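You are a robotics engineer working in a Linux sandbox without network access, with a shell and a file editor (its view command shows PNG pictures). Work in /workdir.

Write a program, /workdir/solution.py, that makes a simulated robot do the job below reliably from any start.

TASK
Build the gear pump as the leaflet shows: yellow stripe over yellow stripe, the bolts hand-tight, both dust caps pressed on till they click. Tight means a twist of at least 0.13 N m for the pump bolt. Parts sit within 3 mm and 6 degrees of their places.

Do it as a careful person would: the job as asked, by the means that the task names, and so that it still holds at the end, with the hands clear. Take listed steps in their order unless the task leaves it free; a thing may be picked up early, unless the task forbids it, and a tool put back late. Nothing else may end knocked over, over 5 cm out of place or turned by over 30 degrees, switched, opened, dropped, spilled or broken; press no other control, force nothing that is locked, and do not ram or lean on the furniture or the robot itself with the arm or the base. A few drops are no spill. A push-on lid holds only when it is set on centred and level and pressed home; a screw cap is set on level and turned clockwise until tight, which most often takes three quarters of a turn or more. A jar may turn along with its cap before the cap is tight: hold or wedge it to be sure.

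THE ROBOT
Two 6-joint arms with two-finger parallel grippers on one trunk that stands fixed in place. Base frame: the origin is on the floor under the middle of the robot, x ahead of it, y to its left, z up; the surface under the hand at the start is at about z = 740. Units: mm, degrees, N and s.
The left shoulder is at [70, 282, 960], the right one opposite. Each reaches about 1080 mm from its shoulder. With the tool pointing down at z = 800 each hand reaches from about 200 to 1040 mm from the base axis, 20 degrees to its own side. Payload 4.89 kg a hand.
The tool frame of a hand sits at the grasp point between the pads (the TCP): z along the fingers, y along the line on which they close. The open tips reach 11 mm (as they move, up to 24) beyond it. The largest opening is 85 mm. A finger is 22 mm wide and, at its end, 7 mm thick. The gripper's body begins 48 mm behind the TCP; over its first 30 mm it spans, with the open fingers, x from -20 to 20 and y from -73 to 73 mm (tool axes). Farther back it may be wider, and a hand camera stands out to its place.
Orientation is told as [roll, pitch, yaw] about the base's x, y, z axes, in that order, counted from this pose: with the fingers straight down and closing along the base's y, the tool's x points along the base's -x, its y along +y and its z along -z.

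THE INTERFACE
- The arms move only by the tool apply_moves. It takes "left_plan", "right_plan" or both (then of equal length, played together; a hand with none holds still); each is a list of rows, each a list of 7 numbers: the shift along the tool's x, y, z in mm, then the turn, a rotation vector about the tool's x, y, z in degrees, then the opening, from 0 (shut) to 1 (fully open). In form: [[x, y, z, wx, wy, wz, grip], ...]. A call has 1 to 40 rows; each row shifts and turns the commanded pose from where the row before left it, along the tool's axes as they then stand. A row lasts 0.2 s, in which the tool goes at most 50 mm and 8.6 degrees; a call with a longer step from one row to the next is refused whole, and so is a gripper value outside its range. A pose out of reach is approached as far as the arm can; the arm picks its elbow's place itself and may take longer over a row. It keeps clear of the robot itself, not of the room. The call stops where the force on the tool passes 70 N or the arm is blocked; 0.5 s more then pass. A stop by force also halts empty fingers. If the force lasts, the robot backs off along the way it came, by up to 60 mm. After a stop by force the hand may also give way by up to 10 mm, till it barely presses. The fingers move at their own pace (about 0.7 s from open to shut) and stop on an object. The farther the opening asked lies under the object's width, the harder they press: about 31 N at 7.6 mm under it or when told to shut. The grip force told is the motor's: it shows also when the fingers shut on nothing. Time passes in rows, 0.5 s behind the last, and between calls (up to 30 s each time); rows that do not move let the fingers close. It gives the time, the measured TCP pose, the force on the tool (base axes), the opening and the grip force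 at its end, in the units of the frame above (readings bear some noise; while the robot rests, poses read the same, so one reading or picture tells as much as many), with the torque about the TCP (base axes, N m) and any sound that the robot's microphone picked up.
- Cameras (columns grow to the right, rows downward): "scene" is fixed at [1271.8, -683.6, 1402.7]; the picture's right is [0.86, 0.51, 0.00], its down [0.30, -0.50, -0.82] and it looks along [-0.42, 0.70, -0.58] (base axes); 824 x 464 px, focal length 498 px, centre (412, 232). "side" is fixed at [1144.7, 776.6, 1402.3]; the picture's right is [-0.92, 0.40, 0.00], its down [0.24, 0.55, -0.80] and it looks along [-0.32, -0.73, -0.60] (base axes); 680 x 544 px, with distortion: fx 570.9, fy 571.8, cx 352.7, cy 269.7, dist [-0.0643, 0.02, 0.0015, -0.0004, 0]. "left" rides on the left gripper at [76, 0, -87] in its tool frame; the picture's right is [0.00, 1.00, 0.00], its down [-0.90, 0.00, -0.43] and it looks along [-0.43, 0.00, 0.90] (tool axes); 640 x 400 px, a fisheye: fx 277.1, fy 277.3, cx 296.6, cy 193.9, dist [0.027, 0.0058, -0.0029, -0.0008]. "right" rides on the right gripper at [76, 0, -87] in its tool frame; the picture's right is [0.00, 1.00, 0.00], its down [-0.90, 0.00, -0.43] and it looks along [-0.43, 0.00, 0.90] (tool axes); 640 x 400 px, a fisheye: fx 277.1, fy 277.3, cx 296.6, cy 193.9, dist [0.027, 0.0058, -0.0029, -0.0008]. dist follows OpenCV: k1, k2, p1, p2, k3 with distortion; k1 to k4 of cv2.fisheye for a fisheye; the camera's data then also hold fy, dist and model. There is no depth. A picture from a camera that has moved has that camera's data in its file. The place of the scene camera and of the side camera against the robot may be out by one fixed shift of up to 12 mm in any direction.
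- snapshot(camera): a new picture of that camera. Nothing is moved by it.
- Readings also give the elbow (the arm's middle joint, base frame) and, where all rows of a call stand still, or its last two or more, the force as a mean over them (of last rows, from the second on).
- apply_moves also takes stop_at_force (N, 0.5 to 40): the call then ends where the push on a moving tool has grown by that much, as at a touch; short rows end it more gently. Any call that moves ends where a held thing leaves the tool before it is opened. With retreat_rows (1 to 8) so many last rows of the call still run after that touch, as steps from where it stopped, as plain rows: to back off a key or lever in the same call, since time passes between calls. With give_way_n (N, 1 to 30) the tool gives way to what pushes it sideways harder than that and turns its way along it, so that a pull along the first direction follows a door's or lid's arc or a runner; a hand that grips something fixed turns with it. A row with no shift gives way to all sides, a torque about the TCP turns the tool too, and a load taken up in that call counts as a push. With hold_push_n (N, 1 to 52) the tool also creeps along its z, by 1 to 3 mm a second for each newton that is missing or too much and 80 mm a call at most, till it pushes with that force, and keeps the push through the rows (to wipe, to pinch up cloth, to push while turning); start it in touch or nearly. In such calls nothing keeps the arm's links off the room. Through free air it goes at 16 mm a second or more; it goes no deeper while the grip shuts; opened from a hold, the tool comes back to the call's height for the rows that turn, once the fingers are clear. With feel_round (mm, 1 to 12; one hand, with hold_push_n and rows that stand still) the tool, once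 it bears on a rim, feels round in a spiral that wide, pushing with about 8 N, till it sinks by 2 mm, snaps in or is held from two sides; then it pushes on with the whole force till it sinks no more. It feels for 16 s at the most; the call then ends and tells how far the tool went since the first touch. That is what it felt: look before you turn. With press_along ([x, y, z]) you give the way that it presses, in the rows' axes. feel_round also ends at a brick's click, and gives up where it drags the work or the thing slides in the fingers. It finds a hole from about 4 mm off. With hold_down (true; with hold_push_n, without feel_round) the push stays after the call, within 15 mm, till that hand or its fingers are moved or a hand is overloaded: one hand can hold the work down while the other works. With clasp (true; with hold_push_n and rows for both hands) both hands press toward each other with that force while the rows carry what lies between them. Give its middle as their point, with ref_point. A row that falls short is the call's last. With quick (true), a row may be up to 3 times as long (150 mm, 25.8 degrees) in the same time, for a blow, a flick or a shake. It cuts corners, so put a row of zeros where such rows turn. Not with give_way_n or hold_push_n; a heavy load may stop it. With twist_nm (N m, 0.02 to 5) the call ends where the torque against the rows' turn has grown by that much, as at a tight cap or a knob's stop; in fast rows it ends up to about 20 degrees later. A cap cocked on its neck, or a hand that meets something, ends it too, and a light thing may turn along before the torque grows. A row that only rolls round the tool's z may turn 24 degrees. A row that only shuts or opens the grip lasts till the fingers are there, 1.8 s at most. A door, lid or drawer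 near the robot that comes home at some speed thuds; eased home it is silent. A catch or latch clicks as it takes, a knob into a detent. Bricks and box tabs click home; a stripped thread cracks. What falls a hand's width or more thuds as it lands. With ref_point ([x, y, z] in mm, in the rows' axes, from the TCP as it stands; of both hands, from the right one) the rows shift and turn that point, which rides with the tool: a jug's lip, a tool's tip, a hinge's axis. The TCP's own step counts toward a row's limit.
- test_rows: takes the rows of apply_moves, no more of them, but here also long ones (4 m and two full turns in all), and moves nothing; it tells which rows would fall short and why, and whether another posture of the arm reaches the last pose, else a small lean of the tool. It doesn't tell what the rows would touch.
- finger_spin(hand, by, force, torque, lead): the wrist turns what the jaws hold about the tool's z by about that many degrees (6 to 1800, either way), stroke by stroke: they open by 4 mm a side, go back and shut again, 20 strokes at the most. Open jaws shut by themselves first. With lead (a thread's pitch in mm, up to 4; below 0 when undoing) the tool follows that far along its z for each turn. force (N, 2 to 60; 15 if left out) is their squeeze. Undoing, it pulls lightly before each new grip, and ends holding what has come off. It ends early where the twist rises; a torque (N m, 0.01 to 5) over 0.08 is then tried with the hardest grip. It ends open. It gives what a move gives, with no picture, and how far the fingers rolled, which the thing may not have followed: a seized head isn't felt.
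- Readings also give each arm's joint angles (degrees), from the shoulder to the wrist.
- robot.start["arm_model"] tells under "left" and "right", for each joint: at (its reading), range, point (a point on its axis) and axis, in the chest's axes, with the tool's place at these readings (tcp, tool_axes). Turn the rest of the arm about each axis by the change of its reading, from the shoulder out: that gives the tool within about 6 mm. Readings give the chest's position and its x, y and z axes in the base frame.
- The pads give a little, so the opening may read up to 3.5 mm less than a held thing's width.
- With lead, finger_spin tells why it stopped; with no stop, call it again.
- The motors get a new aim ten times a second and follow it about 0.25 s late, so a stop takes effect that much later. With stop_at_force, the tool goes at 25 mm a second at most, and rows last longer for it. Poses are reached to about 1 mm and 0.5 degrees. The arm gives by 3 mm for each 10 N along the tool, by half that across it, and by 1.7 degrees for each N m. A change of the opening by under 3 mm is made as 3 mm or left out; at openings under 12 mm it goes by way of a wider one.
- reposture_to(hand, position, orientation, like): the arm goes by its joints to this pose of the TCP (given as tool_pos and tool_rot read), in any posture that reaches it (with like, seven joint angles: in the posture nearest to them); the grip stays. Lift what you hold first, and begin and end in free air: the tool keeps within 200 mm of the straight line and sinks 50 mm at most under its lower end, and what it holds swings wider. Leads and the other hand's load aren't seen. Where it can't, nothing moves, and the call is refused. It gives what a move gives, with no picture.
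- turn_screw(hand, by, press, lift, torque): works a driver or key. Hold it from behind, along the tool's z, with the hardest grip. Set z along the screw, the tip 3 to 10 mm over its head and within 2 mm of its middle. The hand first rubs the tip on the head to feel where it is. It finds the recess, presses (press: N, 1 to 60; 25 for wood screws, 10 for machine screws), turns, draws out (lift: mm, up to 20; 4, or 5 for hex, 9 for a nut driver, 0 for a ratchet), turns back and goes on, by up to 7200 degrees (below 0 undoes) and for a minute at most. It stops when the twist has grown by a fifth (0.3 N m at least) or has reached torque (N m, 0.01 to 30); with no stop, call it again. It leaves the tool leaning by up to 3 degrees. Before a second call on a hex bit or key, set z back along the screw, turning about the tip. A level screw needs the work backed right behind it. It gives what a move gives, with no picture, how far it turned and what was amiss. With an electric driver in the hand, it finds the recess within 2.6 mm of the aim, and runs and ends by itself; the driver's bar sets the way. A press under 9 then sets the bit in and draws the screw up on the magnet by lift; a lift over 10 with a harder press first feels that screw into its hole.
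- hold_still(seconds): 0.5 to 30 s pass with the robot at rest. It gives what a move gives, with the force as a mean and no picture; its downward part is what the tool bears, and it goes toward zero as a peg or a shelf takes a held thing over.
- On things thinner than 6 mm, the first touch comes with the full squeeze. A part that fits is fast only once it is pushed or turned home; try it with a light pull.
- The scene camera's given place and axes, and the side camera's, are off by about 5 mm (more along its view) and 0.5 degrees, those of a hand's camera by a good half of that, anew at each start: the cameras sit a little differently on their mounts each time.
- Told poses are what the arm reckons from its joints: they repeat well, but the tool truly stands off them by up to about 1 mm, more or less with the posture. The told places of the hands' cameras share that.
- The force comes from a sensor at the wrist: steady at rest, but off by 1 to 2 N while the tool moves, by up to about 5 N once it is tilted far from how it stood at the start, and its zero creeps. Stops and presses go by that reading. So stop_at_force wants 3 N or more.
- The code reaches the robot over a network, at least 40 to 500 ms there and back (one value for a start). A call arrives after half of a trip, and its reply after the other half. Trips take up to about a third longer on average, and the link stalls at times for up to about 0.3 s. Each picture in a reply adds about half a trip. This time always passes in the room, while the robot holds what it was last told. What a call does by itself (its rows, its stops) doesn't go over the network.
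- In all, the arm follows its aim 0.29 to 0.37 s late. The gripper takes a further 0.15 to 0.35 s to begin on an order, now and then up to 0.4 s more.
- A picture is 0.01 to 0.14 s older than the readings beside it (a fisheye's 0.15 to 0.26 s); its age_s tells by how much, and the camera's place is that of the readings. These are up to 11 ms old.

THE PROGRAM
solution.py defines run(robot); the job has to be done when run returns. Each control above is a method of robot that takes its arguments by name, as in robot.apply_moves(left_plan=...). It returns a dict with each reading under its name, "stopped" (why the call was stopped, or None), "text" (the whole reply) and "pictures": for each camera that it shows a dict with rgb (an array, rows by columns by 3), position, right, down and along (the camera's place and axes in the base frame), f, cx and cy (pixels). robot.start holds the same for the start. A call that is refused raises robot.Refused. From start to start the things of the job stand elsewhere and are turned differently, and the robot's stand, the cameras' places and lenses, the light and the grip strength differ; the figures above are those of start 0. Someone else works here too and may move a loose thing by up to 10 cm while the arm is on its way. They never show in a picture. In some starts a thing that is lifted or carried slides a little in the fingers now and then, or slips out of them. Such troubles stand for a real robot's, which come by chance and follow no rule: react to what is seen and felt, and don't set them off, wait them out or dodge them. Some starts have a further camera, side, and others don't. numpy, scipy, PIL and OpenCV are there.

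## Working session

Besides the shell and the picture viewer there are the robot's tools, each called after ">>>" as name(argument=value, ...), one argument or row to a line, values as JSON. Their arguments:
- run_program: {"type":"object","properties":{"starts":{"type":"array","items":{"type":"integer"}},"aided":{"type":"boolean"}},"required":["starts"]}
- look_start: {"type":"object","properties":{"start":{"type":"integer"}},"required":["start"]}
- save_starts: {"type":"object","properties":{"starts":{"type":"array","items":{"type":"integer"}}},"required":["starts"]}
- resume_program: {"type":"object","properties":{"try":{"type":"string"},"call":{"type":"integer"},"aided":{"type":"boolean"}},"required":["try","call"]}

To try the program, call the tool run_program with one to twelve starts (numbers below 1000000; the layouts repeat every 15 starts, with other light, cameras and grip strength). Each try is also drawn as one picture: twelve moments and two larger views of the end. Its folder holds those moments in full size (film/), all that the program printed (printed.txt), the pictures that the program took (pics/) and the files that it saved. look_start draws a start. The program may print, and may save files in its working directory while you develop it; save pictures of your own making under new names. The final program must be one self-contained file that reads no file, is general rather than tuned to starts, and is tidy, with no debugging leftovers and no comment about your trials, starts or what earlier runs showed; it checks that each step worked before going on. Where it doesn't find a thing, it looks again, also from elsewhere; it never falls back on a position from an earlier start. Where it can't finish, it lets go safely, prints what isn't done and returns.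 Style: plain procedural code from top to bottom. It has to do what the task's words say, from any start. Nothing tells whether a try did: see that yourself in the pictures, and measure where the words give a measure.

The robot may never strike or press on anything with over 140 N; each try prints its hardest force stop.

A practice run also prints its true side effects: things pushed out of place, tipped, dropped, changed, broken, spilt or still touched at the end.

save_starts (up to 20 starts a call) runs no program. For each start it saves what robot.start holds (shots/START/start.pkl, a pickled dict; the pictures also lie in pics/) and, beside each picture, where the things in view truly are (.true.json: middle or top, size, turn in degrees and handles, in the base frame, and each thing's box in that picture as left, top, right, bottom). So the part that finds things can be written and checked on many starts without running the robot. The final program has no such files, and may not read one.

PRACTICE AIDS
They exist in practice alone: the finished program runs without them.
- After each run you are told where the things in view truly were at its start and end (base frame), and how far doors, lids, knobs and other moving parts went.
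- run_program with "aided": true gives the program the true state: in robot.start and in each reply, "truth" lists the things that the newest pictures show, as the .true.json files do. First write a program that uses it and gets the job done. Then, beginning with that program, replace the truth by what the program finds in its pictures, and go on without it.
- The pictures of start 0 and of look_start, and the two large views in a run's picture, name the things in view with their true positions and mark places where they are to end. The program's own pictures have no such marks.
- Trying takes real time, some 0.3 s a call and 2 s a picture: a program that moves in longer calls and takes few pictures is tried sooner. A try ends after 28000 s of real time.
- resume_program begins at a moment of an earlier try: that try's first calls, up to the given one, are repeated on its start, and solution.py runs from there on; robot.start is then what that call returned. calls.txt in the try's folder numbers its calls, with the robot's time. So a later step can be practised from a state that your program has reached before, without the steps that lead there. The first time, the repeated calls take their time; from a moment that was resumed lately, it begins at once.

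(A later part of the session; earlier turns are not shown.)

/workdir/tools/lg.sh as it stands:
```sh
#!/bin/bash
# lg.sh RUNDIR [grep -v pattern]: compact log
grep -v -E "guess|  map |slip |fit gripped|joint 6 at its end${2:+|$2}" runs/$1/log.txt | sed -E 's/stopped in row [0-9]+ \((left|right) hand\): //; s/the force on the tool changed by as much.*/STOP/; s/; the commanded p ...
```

>>> run_program(
  starts=[131,132,133,134,135,136,137,138,139,140,141,142],
  aided=true,
)

```text
start 131: the program ran to its end; ended at 2013 s after 718 calls; force stops 0; side effects: none; picture: runs/046_start131/film.png
truly, at the start (base frame, mm): bronze bushing middle [905.0, -125.0, 750.0], turned 75.0 degrees; bronze bushing middle [770.0, -17.0, 750.0], turned -22.0 degrees; bronze bushing middle [1035.0, -103.0, 750.0], turned 11.0 degrees; bronze bushing middle [665.0, -67.0, 750.0], turned 13.0 degrees; dowel pin middle [750.0, -181.0, 799.0], turned 90.0 degrees; dowel pin middle [750.0, -141.0, 799.0], turned 90.0 degrees; drive gear middle [845.0, -155.0, 790.0], turned 92.0 degrees; idler gear middle [750.0, -231.0, 813.0], turned 90.0 degrees; wear plate middle [835.0, -294.0, 753.0], turned 90.0 degrees; gear housing middle [969.0, 223.0, 751.0], turned 80.0 degrees; pump cover middle [1032.0, 42.0, 761.0], turned 93.0 degrees; blue dust cap middle [833.0, 158.0, 749.0], turned -52.0 degrees; red dust cap middle [896.0, 271.0, 749.0], turned -100.0 degrees; pump bolt middle [996.0, 442.0, 747.0], turned 115.0 degrees; pump bolt middle [727.0, 190.0, 747.0], turned 136.0 degrees; pump bolt middle [686.0, 219.0, 747.0], turned 175.0 degrees
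truly, at the end (base frame, mm): bronze bushing middle [860.0, -15.0, 800.0], turned 48.0 degrees; bronze bushing middle [860.0, -15.0, 842.0], turned -163.0 degrees; bronze bushing middle [860.0, 16.0, 800.0], turned 34.0 degrees; bronze bushing middle [860.0, 16.0, 842.0], turned 95.0 degrees; dowel pin middle [860.0, 46.0, 815.0], turned -90.0 degrees; dowel pin middle [860.0, -46.0, 815.0], turned -97.0 degrees; drive gear middle [860.0, -15.0, 804.0], turned 93.0 degrees; idler gear middle [860.0, 16.0, 823.0], turned 67.0 degrees; wear plate middle [860.0, 0.0, 806.0], turned 90.0 degrees; gear housing middle [860.0, 1.0, 821.0], turned 90.0 degrees; pump cover middle [859.0, 1.0, 854.0], turned 90.0 degrees; blue dust cap middle [844.0, 1.0, 870.0], turned -52.0 degrees; red dust cap middle [874.0, 1.0, 870.0], turned 28.0 degrees; pump bolt middle [879.0, -42.0, 834.0], turned 91.0 degrees; pump bolt middle [841.0, -42.0, 834.0], turned -145.0 degrees; pump bolt middle [841.0, 42.0, 834.0], turned 129.0 degrees
The pump is built.

start 132: the program ran to its end; ended at 1866 s after 653 calls; force stops 0; side effects: none; picture: runs/046_start132/film.png
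truly, at the start (base frame, mm): bronze bushing middle [728.0, -365.0, 750.0], turned -90.0 degrees; bronze bushing middle [983.0, -102.0, 750.0], turned -145.0 degrees; bronze bushing middle [991.0, 41.0, 750.0], turned -176.0 degrees; bronze bushing middle [857.0, -157.0, 750.0], turned 114.0 degrees; dowel pin middle [750.0, -181.0, 799.0], turned 90.0 degrees; dowel pin middle [750.0, -141.0, 799.0], turned 90.0 degrees; drive gear middle [748.0, -64.0, 790.0], turned 69.0 degrees; idler gear middle [750.0, -231.0, 813.0], turned 90.0 degrees; wear plate middle [839.0, -285.0, 753.0], turned 84.0 degrees; gear housing middle [908.0, 125.0, 751.0], turned -179.0 degrees; pump cover middle [1002.0, 325.0, 761.0], turned 88.0 degrees; blue dust cap middle [769.0, 48.0, 749.0], turned -141.0 degrees; red dust cap middle [886.0, 198.0, 749.0], turned 91.0 degrees; pump bolt middle [737.0, 318.0, 747.0], turned -147.0 degrees; pump bolt middle [721.0, 19.0, 747.0], turned 156.0 degrees; pump bolt middle [701.0, 182.0, 747.0], turned 154.0 degrees
truly, at the end (base frame, mm): bronze bushing middle [861.0, -15.0, 842.0], turned -93.0 degrees; bronze bushing middle [860.0, 15.0, 842.0], turned 125.0 degrees; bronze bushing middle [860.0, 16.0, 800.0], turned 120.0 degrees; dowel pin middle [860.0, 46.0, 815.0], turned -86.0 degrees; dowel pin middle [860.0, -46.0, 815.0], turned -105.0 degrees; drive gear middle [860.0, -15.0, 804.0], turned 55.0 degrees; idler gear middle [860.0, 16.0, 823.0], turned 144.0 degrees; wear plate middle [859.0, 1.0, 806.0], turned 90.0 degrees; gear housing middle [860.0, 0.0, 821.0], turned 90.0 degrees; pump cover middle [860.0, 0.0, 854.0], turned 90.0 degrees; blue dust cap middle [845.0, 0.0, 870.0], turned -78.0 degrees; red dust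 cap middle [875.0, 0.0, 870.0], turned 135.0 degrees; pump bolt middle [841.0, 42.0, 834.0], turned 129.0 degrees; pump bolt middle [879.0, -42.0, 834.0], turned 122.0 degrees; pump bolt middle [841.0, -42.0, 834.0], turned -145.0 degrees; pump bolt middle [879.0, 42.0, 834.0], turned 63.0 degrees
The pump is built.

start 133: the program ran to its end; ended at 1712 s after 634 calls; force stops 0; side effects: none; picture: runs/046_start133/film.png
truly, at the start (base frame, mm): bronze bushing middle [774.0, 321.0, 750.0], turned -161.0 degrees; bronze bushing middle [810.0, 244.0, 750.0], turned -59.0 degrees; bronze bushing middle [753.0, 212.0, 750.0], turned 160.0 degrees; bronze bushing middle [706.0, 128.0, 750.0], turned -166.0 degrees; dowel pin middle [950.0, 281.0, 799.0], turned -90.0 degrees; dowel pin middle [950.0, 241.0, 799.0], turned -90.0 degrees; drive gear middle [626.0, 166.0, 790.0], turned 102.0 degrees; idler gear middle [950.0, 331.0, 813.0], turned -90.0 degrees; wear plate middle [864.0, 398.0, 753.0], turned -93.0 degrees; gear housing middle [663.0, 5.0, 751.0], turned 95.0 degrees; pump cover middle [1025.0, -333.0, 761.0], turned -94.0 degrees; blue dust cap middle [735.0, 1.0, 749.0], turned 97.0 degrees; red dust cap middle [759.0, -364.0, 749.0], turned -133.0 degrees; pump bolt middle [822.0, -127.0, 747.0], turned -55.0 degrees; pump bolt middle [829.0, -50.0, 747.0], turned -97.0 degrees; pump bolt middle [864.0, -381.0, 747.0], turned -77.0 degrees
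truly, at the end (base frame, mm): bronze bushing middle [840.0, 84.0, 800.0], turned -121.0 degrees; bronze bushing middle [840.0, 85.0, 842.0], turned -161.0 degrees; bronze bushing middle [840.0, 115.0, 842.0], turned -107.0 degrees; bronze bushing middle [840.0, 115.0, 800.0], turned 175.0 degrees; dowel pin middle [840.0, 54.0, 815.0], turned -72.0 degrees; dowel pin middle [840.0, 146.0, 815.0], turned -103.0 degrees; drive gear middle [840.0, 115.0, 804.0], turned 147.0 degrees; idler gear middle [841.0, 84.0, 823.0], turned -126.0 degrees; wear plate middle [840.0, 100.0, 806.0], turned -90.0 degrees; gear housing middle [840.0, 100.0, 821.0], turned -90.0 degrees; pump cover middle [840.0, 100.0, 854.0], turned -90.0 degrees; blue dust cap middle [855.0, 100.0, 870.0], turned 127.0 degrees; red dust cap middle [825.0, 100.0, 870.0], turned 99.0 degrees; pump bolt middle [859.0, 58.0, 834.0], turned -90.0 degrees; pump bolt middle [859.0, 142.0, 834.0], turned 51.0 degrees; pump bolt middle [821.0, 58.0, 834.0], turned -179.0 degrees
The pump is built.

start 134: the program ran to its end; ended at 2166 s after 759 calls; force stops 0; side effects: none; picture: runs/046_start134/film.png
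truly, at the start (base frame, mm): bronze bushing middle [722.0, 186.0, 750.0], turned 81.0 degrees; bronze bushing middle [940.0, -194.0, 750.0], turned 92.0 degrees; bronze bushing middle [1045.0, -240.0, 750.0], turned 49.0 degrees; bronze bushing middle [871.0, -196.0, 750.0], turned 132.0 degrees; dowel pin middle [750.0, -181.0, 799.0], turned 90.0 degrees; dowel pin middle [750.0, -141.0, 799.0], turned 90.0 degrees; drive gear middle [746.0, -33.0, 790.0], turned 177.0 degrees; idler gear middle [750.0, -231.0, 813.0], turned 90.0 degrees; wear plate middle [838.0, -290.0, 753.0], turned 90.0 degrees; gear housing middle [941.0, 151.0, 751.0], turned -51.0 degrees; pump cover middle [995.0, 290.0, 761.0], turned -68.0 degrees; blue dust cap middle [823.0, 239.0, 749.0], turned 74.0 degrees; red dust cap middle [699.0, 129.0, 749.0], turned -31.0 degrees; pump bolt middle [691.0, 355.0, 747.0], turned -48.0 degrees; pump bolt middle [684.0, 54.0, 747.0], turned -135.0 degrees; pump bolt middle [1007.0, 28.0, 747.0], turned 82.0 degrees
truly, at the end (base frame, mm): bronze bushing middle [860.0, -15.0, 842.0], turned -1.0 degrees; bronze bushing middle [860.0, 15.0, 800.0], turned 114.0 degrees; bronze bushing middle [860.0, 15.0, 842.0], turned -62.0 degrees; bronze bushing middle [860.0, -15.0, 800.0], turned 106.0 degrees; dowel pin middle [860.0, 46.0, 815.0], turned -94.0 degrees; dowel pin middle [860.0, -46.0, 815.0], turned -87.0 degrees; drive gear middle [860.0, -15.0, 804.0], turned 166.0 degrees; idler gear middle [860.0, 15.0, 823.0], turned 66.0 degrees; wear plate middle [859.0, -1.0, 806.0], turned 90.0 degrees; gear housing middle [861.0, 1.0, 821.0], turned -90.0 degrees; pump cover middle [861.0, 0.0, 854.0], turned 90.0 degrees; blue dust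 cap middle [846.0, 0.0, 870.0], turned -84.0 degrees; red dust cap middle [876.0, 0.0, 870.0], turned -53.0 degrees; pump bolt middle [841.0, 42.0, 834.0], turned 159.0 degrees; pump bolt middle [879.0, 42.0, 834.0], turned 94.0 degrees; pump bolt middle [879.0, -42.0, 834.0], turned 63.0 degrees
Trouble: the hand is caught
Trouble: the arm was stopped on its way
The pump is built.

start 135: the program ran to its end; ended at 2204 s after 758 calls; force stops 0; side effects: none; picture: runs/046_start135/film.png
truly, at the start (base frame, mm): bronze bushing middle [739.0, -76.0, 750.0], turned -115.0 degrees; bronze bushing middle [863.0, -404.0, 750.0], turned 4.0 degrees; bronze bushing middle [977.0, -185.0, 750.0], turned 53.0 degrees; bronze bushing middle [686.0, -258.0, 750.0], turned 57.0 degrees; dowel pin middle [750.0, -181.0, 799.0], turned 90.0 degrees; dowel pin middle [750.0, -141.0, 799.0], turned 90.0 degrees; drive gear middle [740.0, 52.0, 790.0], turned 132.0 degrees; idler gear middle [750.0, -231.0, 813.0], turned 90.0 degrees; wear plate middle [841.0, -288.0, 753.0], turned 89.0 degrees; gear housing middle [950.0, 172.0, 751.0], turned 123.0 degrees; pump cover middle [940.0, 342.0, 761.0], turned 95.0 degrees; blue dust cap middle [628.0, 307.0, 749.0], turned -109.0 degrees; red dust cap middle [758.0, -11.0, 749.0], turned -148.0 degrees; pump bolt middle [680.0, 207.0, 747.0], turned -177.0 degrees; pump bolt middle [852.0, 314.0, 747.0], turned -1.0 degrees; pump bolt middle [971.0, 54.0, 747.0], turned -9.0 degrees
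truly, at the end (base frame, mm): bronze bushing middle [860.0, -16.0, 800.0], turned 40.0 degrees; bronze bushing middle [860.0, 15.0, 800.0], turned -175.0 degrees; bronze bushing middle [860.0, -16.0, 842.0], turned 84.0 degrees; bronze bushing middle [860.0, 15.0, 842.0], turned -15.0 degrees; dowel pin middle [860.0, 46.0, 815.0], turned -95.0 degrees; dowel pin middle [860.0, -46.0, 815.0], turned -90.0 degrees; drive gear middle [860.0, -16.0, 804.0], turned 128.0 degrees; idler gear middle [860.0, 15.0, 823.0], turned 68.0 degrees; wear plate middle [860.0, 0.0, 806.0], turned 90.0 degrees; gear housing middle [860.0, -1.0, 821.0], turned 90.0 degrees; pump cover middle [861.0, 0.0, 854.0], turned 90.0 degrees; blue dust cap middle [846.0, 0.0, 870.0], turned 48.0 degrees; red dust cap middle [876.0, 0.0, 870.0], turned -43.0 degrees; pump bolt middle [879.0, -42.0, 834.0], turned -90.0 degrees; pump bolt middle [879.0, 42.0, 834.0], turned 50.0 degrees; pump bolt middle [841.0, -42.0, 834.0], turned -147.0 degrees
Trouble: the hand is caught
Trouble: the cover does not go in
Trouble: the arm was stopped on its way
The pump is built.

start 136: the program ran to its end; ended at 2095 s after 741 calls; force stops 0; side effects: none; picture: runs/046_start136/film.png
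truly, at the start (base frame, mm): bronze bushing middle [714.0, -25.0, 750.0], turned -63.0 degrees; bronze bushing middle [675.0, -264.0, 750.0], turned -144.0 degrees; bronze bushing middle [971.0, -20.0, 750.0], turned 151.0 degrees; bronze bushing middle [669.0, -82.0, 750.0], turned -86.0 degrees; dowel pin middle [750.0, -181.0, 799.0], turned 90.0 degrees; dowel pin middle [750.0, -141.0, 799.0], turned 90.0 degrees; drive gear middle [911.0, -225.0, 790.0], turned -85.0 degrees; idler gear middle [750.0, -231.0, 813.0], turned 90.0 degrees; wear plate middle [838.0, -290.0, 753.0], turned 90.0 degrees; gear housing middle [1087.0, 161.0, 751.0], turned -118.0 degrees; pump cover middle [963.0, 398.0, 761.0], turned 0.0 degrees; blue dust cap middle [702.0, 229.0, 749.0], turned 68.0 degrees; red dust cap middle [678.0, 186.0, 749.0], turned -62.0 degrees; pump bolt middle [794.0, -45.0, 747.0], turned -177.0 degrees; pump bolt middle [995.0, 43.0, 747.0], turned 132.0 degrees; pump bolt middle [647.0, 271.0, 747.0], turned 156.0 degrees
truly, at the end (base frame, mm): bronze bushing middle [860.0, -16.0, 800.0], turned -17.0 degrees; bronze bushing middle [860.0, 15.0, 800.0], turned -160.0 degrees; bronze bushing middle [860.0, 15.0, 842.0], turned -167.0 degrees; dowel pin middle [860.0, 46.0, 815.0], turned -91.0 degrees; dowel pin middle [860.0, -46.0, 815.0], turned -90.0 degrees; drive gear middle [860.0, -16.0, 804.0], turned -61.0 degrees; idler gear middle [861.0, 15.0, 823.0], turned 74.0 degrees; wear plate middle [860.0, 0.0, 806.0], turned 90.0 degrees; gear housing middle [860.0, 0.0, 821.0], turned 90.0 degrees; pump cover middle [860.0, -1.0, 854.0], turned 89.0 degrees; blue dust cap middle [845.0, 0.0, 870.0], turned 83.0 degrees; red dust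 cap middle [875.0, -1.0, 870.0], turned 20.0 degrees; pump bolt middle [879.0, -42.0, 834.0], turned 35.0 degrees; pump bolt middle [841.0, 42.0, 834.0], turned 155.0 degrees; pump bolt middle [841.0, -42.0, 834.0], turned -172.0 degrees; pump bolt middle [879.0, 42.0, 834.0], turned 72.0 degrees
Trouble: the fingertips missed the housing
The pump is built.

start 137: the program ran to its end; ended at 1811 s after 651 calls; force stops 0; side effects: none; picture: runs/046_start137/film.png
truly, at the start (base frame, mm): bronze bushing middle [662.0, -75.0, 750.0], turned 160.0 degrees; bronze bushing middle [952.0, -58.0, 750.0], turned -50.0 degrees; bronze bushing middle [653.0, 231.0, 750.0], turned -148.0 degrees; bronze bushing middle [848.0, 49.0, 750.0], turned -133.0 degrees; dowel pin middle [950.0, 81.0, 799.0], turned -90.0 degrees; dowel pin middle [950.0, 41.0, 799.0], turned -90.0 degrees; drive gear middle [710.0, 338.0, 790.0], turned 172.0 degrees; idler gear middle [950.0, 131.0, 813.0], turned -90.0 degrees; wear plate middle [863.0, 196.0, 753.0], turned -89.0 degrees; gear housing middle [684.0, -244.0, 751.0], turned 122.0 degrees; pump cover middle [1009.0, -453.0, 761.0], turned 117.0 degrees; blue dust cap middle [859.0, -333.0, 749.0], turned -137.0 degrees; red dust cap middle [797.0, -326.0, 749.0], turned 92.0 degrees; pump bolt middle [871.0, -1.0, 747.0], turned 91.0 degrees; pump bolt middle [821.0, -260.0, 747.0], turned -94.0 degrees; pump bolt middle [791.0, -418.0, 747.0], turned 174.0 degrees
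truly, at the end (base frame, mm): bronze bushing middle [840.0, -115.0, 800.0], turned -131.0 degrees; bronze bushing middle [840.0, -116.0, 842.0], turned -5.0 degrees; bronze bushing middle [840.0, -85.0, 800.0], turned -85.0 degrees; dowel pin middle [840.0, -146.0, 815.0], turned -66.0 degrees; dowel pin middle [840.0, -54.0, 815.0], turned -62.0 degrees; drive gear middle [840.0, -85.0, 804.0], turned -169.0 degrees; idler gear middle [840.0, -115.0, 823.0], turned -102.0 degrees; wear plate middle [840.0, -100.0, 806.0], turned -90.0 degrees; gear housing middle [840.0, -100.0, 821.0], turned 90.0 degrees; pump cover middle [840.0, -100.0, 854.0], turned -91.0 degrees; blue dust cap middle [855.0, -100.0, 870.0], turned -145.0 degrees; red dust cap middle [825.0, -100.0, 870.0], turned 107.0 degrees; pump bolt middle [859.0, -142.0, 834.0], turned 26.0 degrees; pump bolt middle [821.0, -142.0, 834.0], turned -157.0 degrees; pump bolt middle [821.0, -58.0, 834.0], turned 117.0 degrees; pump bolt middle [859.0, -58.0, 834.0], turned 179.0 degrees
The pump is built.

start 138: the program ran to its end; ended at 2011 s after 705 calls; force stops 0; side effects: none; picture: runs/046_start138/film.png
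truly, at the start (base frame, mm): bronze bushing middle [852.0, -271.0, 750.0], turned 69.0 degrees; bronze bushing middle [1103.0, -200.0, 750.0], turned 123.0 degrees; bronze bushing middle [804.0, -29.0, 750.0], turned -103.0 degrees; bronze bushing middle [676.0, -105.0, 750.0], turned 165.0 degrees; dowel pin middle [750.0, -81.0, 799.0], turned 90.0 degrees; dowel pin middle [750.0, -41.0, 799.0], turned 90.0 degrees; drive gear middle [896.0, -51.0, 790.0], turned 72.0 degrees; idler gear middle [750.0, -131.0, 813.0], turned 90.0 degrees; wear plate middle [838.0, -186.0, 753.0], turned 96.0 degrees; gear housing middle [1035.0, 166.0, 751.0], turned 63.0 degrees; pump cover middle [970.0, 506.0, 761.0], turned -46.0 degrees; blue dust cap middle [836.0, 273.0, 749.0], turned 51.0 degrees; red dust cap middle [720.0, 290.0, 749.0], turned 103.0 degrees; pump bolt middle [750.0, 123.0, 747.0], turned -165.0 degrees; pump bolt middle [769.0, 208.0, 747.0], turned 71.0 degrees; pump bolt middle [724.0, 30.0, 747.0], turned -93.0 degrees
truly, at the end (base frame, mm): bronze bushing middle [859.0, 84.0, 842.0], turned 53.0 degrees; bronze bushing middle [860.0, 85.0, 800.0], turned -144.0 degrees; bronze bushing middle [860.0, 115.0, 842.0], turned 161.0 degrees; bronze bushing middle [860.0, 116.0, 800.0], turned 61.0 degrees; dowel pin middle [860.0, 146.0, 815.0], turned 97.0 degrees; dowel pin middle [860.0, 54.0, 815.0], turned 90.0 degrees; drive gear middle [859.0, 85.0, 804.0], turned 58.0 degrees; idler gear middle [860.0, 116.0, 823.0], turned 99.0 degrees; wear plate middle [860.0, 100.0, 806.0], turned 90.0 degrees; gear housing middle [860.0, 100.0, 821.0], turned 90.0 degrees; pump cover middle [860.0, 99.0, 854.0], turned 90.0 degrees; blue dust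 cap middle [845.0, 99.0, 870.0], turned 50.0 degrees; red dust cap middle [875.0, 99.0, 870.0], turned 58.0 degrees; pump bolt middle [841.0, 58.0, 834.0], turned -141.0 degrees; pump bolt middle [879.0, 58.0, 834.0], turned -72.0 degrees; pump bolt middle [879.0, 142.0, 834.0], turned 18.0 degrees
The pump is built.

start 139: the program ran to its end; ended at 1742 s after 674 calls; force stops 0; side effects: none; picture: runs/046_start139/film.png
truly, at the start (base frame, mm): bronze bushing middle [907.0, 105.0, 750.0], turned -91.0 degrees; bronze bushing middle [1033.0, 229.0, 750.0], turned 85.0 degrees; bronze bushing middle [940.0, 360.0, 750.0], turned 32.0 degrees; bronze bushing middle [780.0, 269.0, 750.0], turned -116.0 degrees; dowel pin middle [950.0, 181.0, 799.0], turned -90.0 degrees; dowel pin middle [950.0, 141.0, 799.0], turned -90.0 degrees; drive gear middle [818.0, 156.0, 790.0], turned 70.0 degrees; idler gear middle [950.0, 231.0, 813.0], turned -90.0 degrees; wear plate middle [865.0, 295.0, 753.0], turned -85.0 degrees; gear housing middle [739.0, -197.0, 751.0], turned -31.0 degrees; pump cover middle [1062.0, -323.0, 761.0], turned -90.0 degrees; blue dust cap middle [775.0, -290.0, 749.0], turned -84.0 degrees; red dust cap middle [751.0, -46.0, 749.0], turned 179.0 degrees; pump bolt middle [838.0, -154.0, 747.0], turned 24.0 degrees; pump bolt middle [988.0, 32.0, 747.0], turned 12.0 degrees; pump bolt middle [792.0, -388.0, 747.0], turned -98.0 degrees
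truly, at the end (base frame, mm): bronze bushing middle [840.0, 15.0, 842.0], turned 149.0 degrees; bronze bushing middle [840.0, -16.0, 842.0], turned 166.0 degrees; bronze bushing middle [840.0, -16.0, 800.0], turned 19.0 degrees; bronze bushing middle [840.0, 16.0, 800.0], turned -81.0 degrees; dowel pin middle [840.0, -46.0, 815.0], turned -104.0 degrees; dowel pin middle [840.0, 46.0, 815.0], turned -107.0 degrees; drive gear middle [840.0, 15.0, 804.0], turned 85.0 degrees; idler gear middle [839.0, -16.0, 823.0], turned -107.0 degrees; wear plate middle [840.0, 0.0, 806.0], turned -90.0 degrees; gear housing middle [840.0, 0.0, 821.0], turned -90.0 degrees; pump cover middle [840.0, 0.0, 854.0], turned -91.0 degrees; blue dust cap middle [855.0, 0.0, 870.0], turned -92.0 degrees; red dust cap middle [825.0, 0.0, 870.0], turned -174.0 degrees; pump bolt middle [821.0, 42.0, 834.0], turned 105.0 degrees; pump bolt middle [859.0, 42.0, 834.0], turned 38.0 degrees; pump bolt middle [859.0, -42.0, 834.0], turned -87.0 degrees
Trouble: the arm was stopped on its way
The pump is built.

start 140: the program ran to its end; ended at 931 s after 378 calls; force stops 0; side effects: none; picture: runs/046_start140/film.png
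truly, at the start (base frame, mm): bronze bushing middle [707.0, 182.0, 750.0], turned -150.0 degrees; bronze bushing middle [719.0, 229.0, 750.0], turned 76.0 degrees; bronze bushing middle [1045.0, 178.0, 750.0], turned 108.0 degrees; bronze bushing middle [888.0, 295.0, 750.0], turned 32.0 degrees; dowel pin middle [950.0, 281.0, 799.0], turned -90.0 degrees; dowel pin middle [950.0, 241.0, 799.0], turned -90.0 degrees; drive gear middle [762.0, 292.0, 790.0], turned -165.0 degrees; idler gear middle [950.0, 331.0, 813.0], turned -90.0 degrees; wear plate middle [862.0, 390.0, 753.0], turned -90.0 degrees; gear housing middle [827.0, -92.0, 751.0], turned 36.0 degrees; pump cover middle [1119.0, -302.0, 761.0], turned -157.0 degrees; blue dust cap middle [664.0, -93.0, 749.0], turned -21.0 degrees; red dust cap middle [848.0, -196.0, 749.0], turned -21.0 degrees; pump bolt middle [841.0, 196.0, 752.0], turned 142.0 degrees; pump bolt middle [924.0, 164.0, 747.0], turned 49.0 degrees; pump bolt middle [706.0, -5.0, 748.0], turned 59.0 degrees
truly, at the end (base frame, mm): bronze bushing middle [840.0, 116.0, 800.0], turned -134.0 degrees; bronze bushing middle [840.0, 84.0, 800.0], turned -119.0 degrees; bronze bushing middle [840.0, 84.0, 842.0], turned 13.0 degrees; bronze bushing middle [840.0, 116.0, 842.0], turned -58.0 degrees; dowel pin middle [840.0, 54.0, 815.0], turned -99.0 degrees; dowel pin middle [840.0, 146.0, 815.0], turned -105.0 degrees; drive gear middle [840.0, 116.0, 804.0], turned -150.0 degrees; idler gear middle [840.0, 84.0, 823.0], turned -120.0 degrees; wear plate middle [840.0, 100.0, 806.0], turned -90.0 degrees; gear housing middle [840.0, 100.0, 821.0], turned -90.0 degrees; pump cover middle [840.0, 100.0, 854.0], turned -90.0 degrees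; blue dust cap middle [664.0, -93.0, 749.0], turned -21.0 degrees; red dust cap middle [848.0, -196.0, 749.0], turned -21.0 degrees; pump bolt middle [841.0, 196.0, 752.0], turned 142.0 degrees; pump bolt middle [924.0, 164.0, 747.0], turned 49.0 degrees; pump bolt middle [706.0, -5.0, 748.0], turned 59.0 degrees
Trouble: the cover is out of reach
Trouble: the cover is out of reach
Trouble: the cover is out of reach
Trouble: the cover is out of reach
Trouble: the cover is out of reach
Trouble: the cover is out of reach
Stopped: too many attempts at the cover
Not done: cover, bolt, bolt, bolt, bolt, red cap, blue cap

start 141: the program ran to its end; ended at 2652 s after 950 calls; force stops 0; side effects: none; picture: runs/046_start141/film.png
truly, at the start (base frame, mm): bronze bushing middle [611.0, -270.0, 750.0], turned 121.0 degrees; bronze bushing middle [935.0, -238.0, 750.0], turned -169.0 degrees; bronze bushing middle [686.0, -256.0, 750.0], turned -173.0 degrees; bronze bushing middle [742.0, -68.0, 750.0], turned -171.0 degrees; dowel pin middle [750.0, -181.0, 799.0], turned 90.0 degrees; dowel pin middle [750.0, -141.0, 799.0], turned 90.0 degrees; drive gear middle [698.0, -149.0, 790.0], turned 71.0 degrees; idler gear middle [750.0, -231.0, 813.0], turned 90.0 degrees; wear plate middle [838.0, -290.0, 753.0], turned 90.0 degrees; gear housing middle [1053.0, -93.0, 751.0], turned -27.0 degrees; pump cover middle [865.0, 383.0, 761.0], turned 80.0 degrees; blue dust cap middle [732.0, -24.0, 749.0], turned 123.0 degrees; red dust cap middle [716.0, 240.0, 749.0], turned -109.0 degrees; pump bolt middle [940.0, 97.0, 747.0], turned -156.0 degrees; pump bolt middle [686.0, 50.0, 747.0], turned 169.0 degrees; pump bolt middle [1025.0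, 252.0, 747.0], turned 53.0 degrees
truly, at the end (base frame, mm): bronze bushing middle [861.0, 14.0, 842.0], turned -170.0 degrees; bronze bushing middle [860.0, -16.0, 842.0], turned -155.0 degrees; bronze bushing middle [860.0, 15.0, 800.0], turned -83.0 degrees; bronze bushing middle [860.0, -16.0, 800.0], turned -1.0 degrees; dowel pin middle [860.0, 46.0, 815.0], turned 88.0 degrees; dowel pin middle [860.0, -46.0, 815.0], turned -93.0 degrees; drive gear middle [860.0, -16.0, 804.0], turned 25.0 degrees; idler gear middle [860.0, 15.0, 823.0], turned 61.0 degrees; wear plate middle [860.0, 0.0, 806.0], turned 90.0 degrees; gear housing middle [860.0, 0.0, 821.0], turned 90.0 degrees; pump cover middle [860.0, -1.0, 854.0], turned 89.0 degrees; blue dust cap middle [845.0, 0.0, 870.0], turned 152.0 degrees; red dust cap middle [875.0, -1.0, 870.0], turned 25.0 degrees; pump bolt middle [841.0, -42.0, 834.0], turned -156.0 degrees; pump bolt middle [879.0, -42.0, 834.0], turned -91.0 degrees; pump bolt middle [841.0, 42.0, 834.0], turned -118.0 degrees
Trouble: the arm was stopped on its way
Trouble: the arm was stopped on its way
Trouble: the arm was stopped on its way
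Trouble: the cover does not go in
Trouble: the cover could not be set down
Trouble: the cover could not be set down
Trouble: the arm was stopped on its way
The pump is built.

start 142: the program ran to its end; ended at 1187 s after 569 calls; force stops 0; side effects: none; picture: runs/046_start142/film.png
truly, at the start (base frame, mm): bronze bushing middle [659.0, -215.0, 750.0], turned -32.0 degrees; bronze bushing middle [752.0, -165.0, 750.0], turned -18.0 degrees; bronze bushing middle [691.0, -161.0, 750.0], turned 4.0 degrees; bronze bushing middle [863.0, -234.0, 750.0], turned 175.0 degrees; dowel pin middle [750.0, -281.0, 799.0], turned 90.0 degrees; dowel pin middle [750.0, -241.0, 799.0], turned 90.0 degrees; drive gear middle [917.0, -183.0, 790.0], turned 29.0 degrees; idler gear middle [750.0, -331.0, 813.0], turned 90.0 degrees; wear plate middle [839.0, -389.0, 753.0], turned 86.0 degrees; gear housing middle [981.0, 2.0, 751.0], turned 139.0 degrees; pump cover middle [903.0, 193.0, 761.0], turned -59.0 degrees; blue dust cap middle [925.0, 101.0, 749.0], turned -111.0 degrees; red dust cap middle [688.0, 150.0, 749.0], turned -18.0 degrees; pump bolt middle [938.0, -268.0, 747.0], turned -5.0 degrees; pump bolt middle [782.0, -60.0, 747.0], turned 124.0 degrees; pump bolt middle [689.0, -66.0, 747.0], turned 57.0 degrees
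truly, at the end (base frame, mm): bronze bushing middle [659.0, -215.0, 750.0], turned -32.0 degrees; bronze bushing middle [721.0, -151.0, 750.0], turned 116.0 degrees; bronze bushing middle [620.0, 449.0, 750.0], turned -151.0 degrees; bronze bushing middle [863.0, -234.0, 750.0], turned 175.0 degrees; dowel pin middle [750.0, -281.0, 799.0], turned 90.0 degrees; dowel pin middle [750.0, -241.0, 799.0], turned 90.0 degrees; drive gear middle [917.0, -183.0, 790.0], turned 29.0 degrees; idler gear middle [750.0, -331.0, 813.0], turned 90.0 degrees; wear plate middle [839.0, -389.0, 753.0], turned 86.0 degrees; gear housing middle [981.0, 2.0, 751.0], turned 139.0 degrees; pump cover middle [903.0, 193.0, 761.0], turned -59.0 degrees; blue dust cap middle [925.0, 101.0, 749.0], turned -111.0 degrees; red dust cap middle [688.0, 150.0, 749.0], turned -18.0 degrees; pump bolt middle [938.0, -268.0, 747.0], turned -5.0 degrees; pump bolt middle [782.0, -60.0, 747.0], turned 124.0 degrees; pump bolt middle [689.0, -66.0, 747.0], turned 57.0 degrees
Trouble: the fingers missed the bushing
Trouble: the arm was stopped on its way
Stopped: too many attempts at the bushing
Not done: bushing, bushing, dowel, dowel, wear plate, idler gear, drive gear, housing, bushing, bushing, cover, bolt, bolt, bolt, bolt, red cap, blue cap
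```

```bash
cd /workdir; for s in 131 132 133 134 135 136 137 138 139 140 141 142; do echo "== $s"; grep -E "TROUBLE|!!" runs/046_start$s/log.txt | grep -v "heard: snap\|joint 6\|twist at the wrist" | cut -c1-190 | head -14; done
```

```text
== 131
== 132
 124    249    !! apply_moves stopped: stopped in row 2 (right hand): it sank and bears again, or is held from two sides; the commanded pose is now the measured one heard: None 
 645   1841    !! apply_moves stopped: stopped in row 2 (left hand): it sank and bears again, or is held from two sides; the commanded pose is now the measured one heard: None 
== 133
== 134
 305    688    !! apply_moves stopped: stopped in row 5 (left hand): the held thing left the tool; the commanded pose is now the measured one heard: None [938.8, 153.6, 786.2]
 305    691   TROUBLE the hand is caught @ place_part>move_part>fit>pick>draw_back
 490   1107    !! apply_moves stopped: stopped in row 4 (left hand): the held thing left the tool; the commanded pose is now the measured one heard: None [687.1, 429.6, 784.5]
 490   1109   TROUBLE the arm was stopped on its way @ place_part>move_part>fit>travel
 739   2100    !! apply_moves stopped: stopped in row 2 (left hand): it sank and bears again, or is held from two sides; the commanded pose is now the measured one heard: None 
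== 135
 124    278    !! apply_moves stopped: stopped in row 2 (right hand): it sank and bears again, or is held from two sides; the commanded pose is now the measured one heard: None 
 140    316    !! apply_moves stopped: stopped in row 5 (right hand): the held thing left the tool; the commanded pose is now the measured one heard: None [863.2, -408.1, 792.2]
 140    318   TROUBLE the hand is caught @ place_part>move_part>fit>pick>draw_back
 178    391    !! apply_moves stopped: stopped in row 2 (right hand): it sank and bears again, or is held from two sides; the commanded pose is now the measured one heard: None 
 456   1048   TROUBLE the cover does not go in @ place_part>move_part>fit
 458   1049    !! apply_moves stopped: stopped in row 10 (left hand): the held thing left the tool; the commanded pose is now the measured one heard: None [873.0, 139.5, 860.8]
 458   1053   TROUBLE the arm was stopped on its way @ recover>set_down>travel
== 136
 213    486    !! apply_moves stopped: stopped in row 2 (left hand): it sank and bears again, or is held from two sides; the commanded pose is now the measured one heard: None 
 361    816   TROUBLE the fingertips missed the housing @ place_part>move_part>drag
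 682   1924    !! finger_spin stopped: it turns too hard, or the strokes slip, at about 0.24 N m heard: None 
== 137
 142    284    !! apply_moves stopped: stopped in row 2 (left hand): it sank and bears again, or is held from two sides; the commanded pose is now the measured one heard: None 
 167    342    !! apply_moves stopped: stopped in row 2 (right hand): it sank and bears again, or is held from two sides; the commanded pose is now the measured one heard: None 
 190    389    !! apply_moves stopped: stopped in row 2 (right hand): it sank and bears again, or is held from two sides; the commanded pose is now the measured one heard: None 
== 138
 213    528    !! apply_moves stopped: stopped in row 2 (left hand): it sank and bears again, or is held from two sides; the commanded pose is now the measured one heard: None 
 674   1940    !! apply_moves stopped: stopped in row 2 (left hand): it sank and bears again, or is held from two sides; the commanded pose is now the measured one heard: None 
== 139
 145    259    !! apply_moves stopped: stopped in row 2 (left hand): it sank and bears again, or is held from two sides; the commanded pose is now the measured one heard: None 
 321    601    !! apply_moves stopped: stopped in row 16 (left hand): the held thing left the tool; the commanded pose is now the measured one heard: None [1004.1, 119.1, 823.1]
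 321    605   TROUBLE the arm was stopped on its way @ place_part>move_part>fit>travel
== 140
 370    914   TROUBLE the cover is out of reach @ finish_part>finish_part>touch_top>over_part
 371    916   TROUBLE the cover is out of reach @ finish_part>finish_part>touch_top>over_part
 372    917   TROUBLE the cover is out of reach @ finish_part>finish_part>touch_top>over_part
 373    919   TROUBLE the cover is out of reach @ finish_part>finish_part>touch_top>over_part
 374    920   TROUBLE the cover is out of reach @ finish_part>finish_part>touch_top>over_part
 375    922   TROUBLE the cover is out of reach @ finish_part>finish_part>touch_top>over_part
 376    924   TROUBLE too many attempts at the cover @ build>do_step>do_step
== 141
 146    370    !! apply_moves stopped: stopped in row 1 (right hand): the held thing left the tool; the commanded pose is now the measured one heard: None [615.3, -271.6, 793.8]
 146    371   TROUBLE the arm was stopped on its way @ place_part>move_part>fit>travel
 245    601    !! apply_moves stopped: stopped in row 2 (right hand): it sank and bears again, or is held from two sides; the commanded pose is now the measured one heard: None 
 354    860    !! apply_moves stopped: stopped in row 4 (right hand): the held thing left the tool; the commanded pose is now the measured one heard: None [932.8, -142.8, 790.9]
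 354    862   TROUBLE the arm was stopped on its way @ place_part>move_part>fit>travel
 410    991    !! apply_moves stopped: stopped in row 7 (right hand): the held thing left the tool; the commanded pose is now the measured one heard: None [910.5, -142.3, 787.8]
 410    994   TROUBLE the arm was stopped on its way @ place_part>move_part>fit>travel
 553   1313   TROUBLE the cover does not go in @ place_part>move_part>fit
 574   1365   TROUBLE the cover could not be set down @ recover>set_down
 595   1418   TROUBLE the cover could not be set down @ recover>set_down
 711   1783    !! apply_moves stopped: stopped in row 9 (left hand): the held thing left the tool; the commanded pose is now the measured one heard: None [952.0, 217.4, 782.4]
 711   1786   TROUBLE the arm was stopped on its way @ place_part>move_part>fit>travel
== 142
 134    268   TROUBLE the fingers missed the bushing @ place_part>move_part>fetch>pick
 243    497    !! apply_moves stopped: stopped in row 2 (left hand): the held thing left the tool; the commanded pose is now the measured one heard: None [621.1, 150.2, 786.0]
 243    499   TROUBLE the arm was stopped on its way @ place_part>move_part>fetch>set_down>travel
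 568   1182   TROUBLE too many attempts at the bushing @ build>do_step>do_step
```

```bash
cd /workdir && tools/lg.sh 046_start140 | tail -32; grep "  map" runs/046_start140/log.txt | cut -c1-100 | grep -v -E "bushing|bolt|cap|dowel|gear"
```

```text
 308 759 close in 55.0 upright [886.89 294.77 750.] moved 1.2 0.0 true [888. 295. 750.]
 311 764 close in 22 upright [886.82 294.56 750.] moved 1.3 0.0 true [888. 295. 750.]
 313 769 gripped 20.0 [0.3 0.2 0.]
 319 780 in hand [0.33 0.03 0.03 -0.02 -0.15] 0.51 wide [1.48 -1.13 0.57 -3.13 -0.25] 0.79 width 20.0
 319 780 true in hand: world [0.23 -0.87 -0.7] tool [-0.74 0.23 0.84] tilt 0 
 322 789 felt left -0.9 force [0.2 -0.1 0.9] moment [-0.04 0.08 -0.01] off [-0.19 0.25] STOP
 326 799 touch left over -0.3
 327 802 STEP 9 bushing cpu 98
 327 802 plan bushing [1045.51 177.08 750.] upright fit left tilt 36 cost 3.2 [839.71 83.85 831.7]
 330 808 close in 55.0 upright [1044.93 177.78 750.] moved 0.9 0.0 true [1045. 178. 750.]
 333 813 close in 22 upright [1045.21 178.78 750.] moved 1.7 0.0 true [1045. 178. 750.]
 335 818 gripped 19.6 [1.1 0.4 0.4]
 342 836 in hand [-0.02 0.02 0.01 0.01 0.13] 0.80 wide [-0.5 0.39 0.13 -0.08 -0.11] 0.78 width 19.6
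 342 836 true in hand: world [-0.37 0.02 -0.81] tool [-0.5 0.37 0.64] tilt 1 
 345 845 felt left 1.1 force [-0.1 -0.3 1.1] moment [0.09 0.2 -0.13] off [-0.13 0.15] STOP
 349 856 touch left over -0.4
 350 858 STEP 10 cover cpu 100
 350 858 plan cover [1120.55 -303.03 761.] upright fit right tilt 45 cost 3.0 [841.22 99.72 831.97]
 354 871 close in 55.0 upright [1118.57 -302.76 761.] moved 2.0 0.2 true [1119. -302. 761.]
 357 877 close in 22 upright [1118.82 -302.76 761.] moved 1.7 0.2 true [1119. -302. 761.]
 359 884 gripped 58.0 [1.8 0.1 -0.3]
 365 898 in hand [0.72 -0.09 -0. 0.05 0.22] 0.81 wide [1.32 -0.15 0.31 0.68 0.24] 0.84 width 58.0
 365 898 true in hand: world [-0.6 0.7 -0.34] tool [0.26 -0.6 0.73] tilt 0 
 368 909 felt left -0.3 force [0.7 0.3 2.4] moment [-0.27 -0.11 -0.19] off [-0.48 -0.61] STOP
 370 914 TROUBLE the cover is out of reach @ finish_part>finish_part>touch_top>over_part
 371 916 TROUBLE the cover is out of reach @ finish_part>finish_part>touch_top>over_part
 372 917 TROUBLE the cover is out of reach @ finish_part>finish_part>touch_top>over_part
 373 919 TROUBLE the cover is out of reach @ finish_part>finish_part>touch_top>over_part
 374 920 TROUBLE the cover is out of reach @ finish_part>finish_part>touch_top>over_part
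 375 922 TROUBLE the cover is out of reach @ finish_part>finish_part>touch_top>over_part
 376 924 TROUBLE too many attempts at the cover @ build>do_step>do_step
 378 931 END 7 left; pics 82 cpu 104
 105    220   map leaflet foot [1160.11   97.18  743.  ] -90 0.00
 105    220   map leaflet [1151.11   97.19  877.  ] -90 0.00
 105    220   map base [839.75  99.35 770.7 ] -90 0.57
 105    220   map low rack [ 931.68 -105.77  762.5 ] 90 0.68
 105    220   map tall rack [950.15 314.09 770.  ] 90 0.70
 105    220   map wear plate [862.41 389.2  753.  ] 90 0.78
 105    220   map housing [828.55 -92.51 751.  ] 36 0.79
 105    220   map cover [1120.55 -303.03  761.  ] -157 0.36
 105    220   map plate stand [862.41 389.2  744.25] 90 0.00
 105    220   map clutter [1200.  -463.   864.5] 0 0.00
 105    220   map clutter [1208.   663.   864.5] 0 0.00
 105    220   map rail [413.   0. 784.] 0 0.00
 105    220   map rail [1295.    0.  784.] 0 0.00
```

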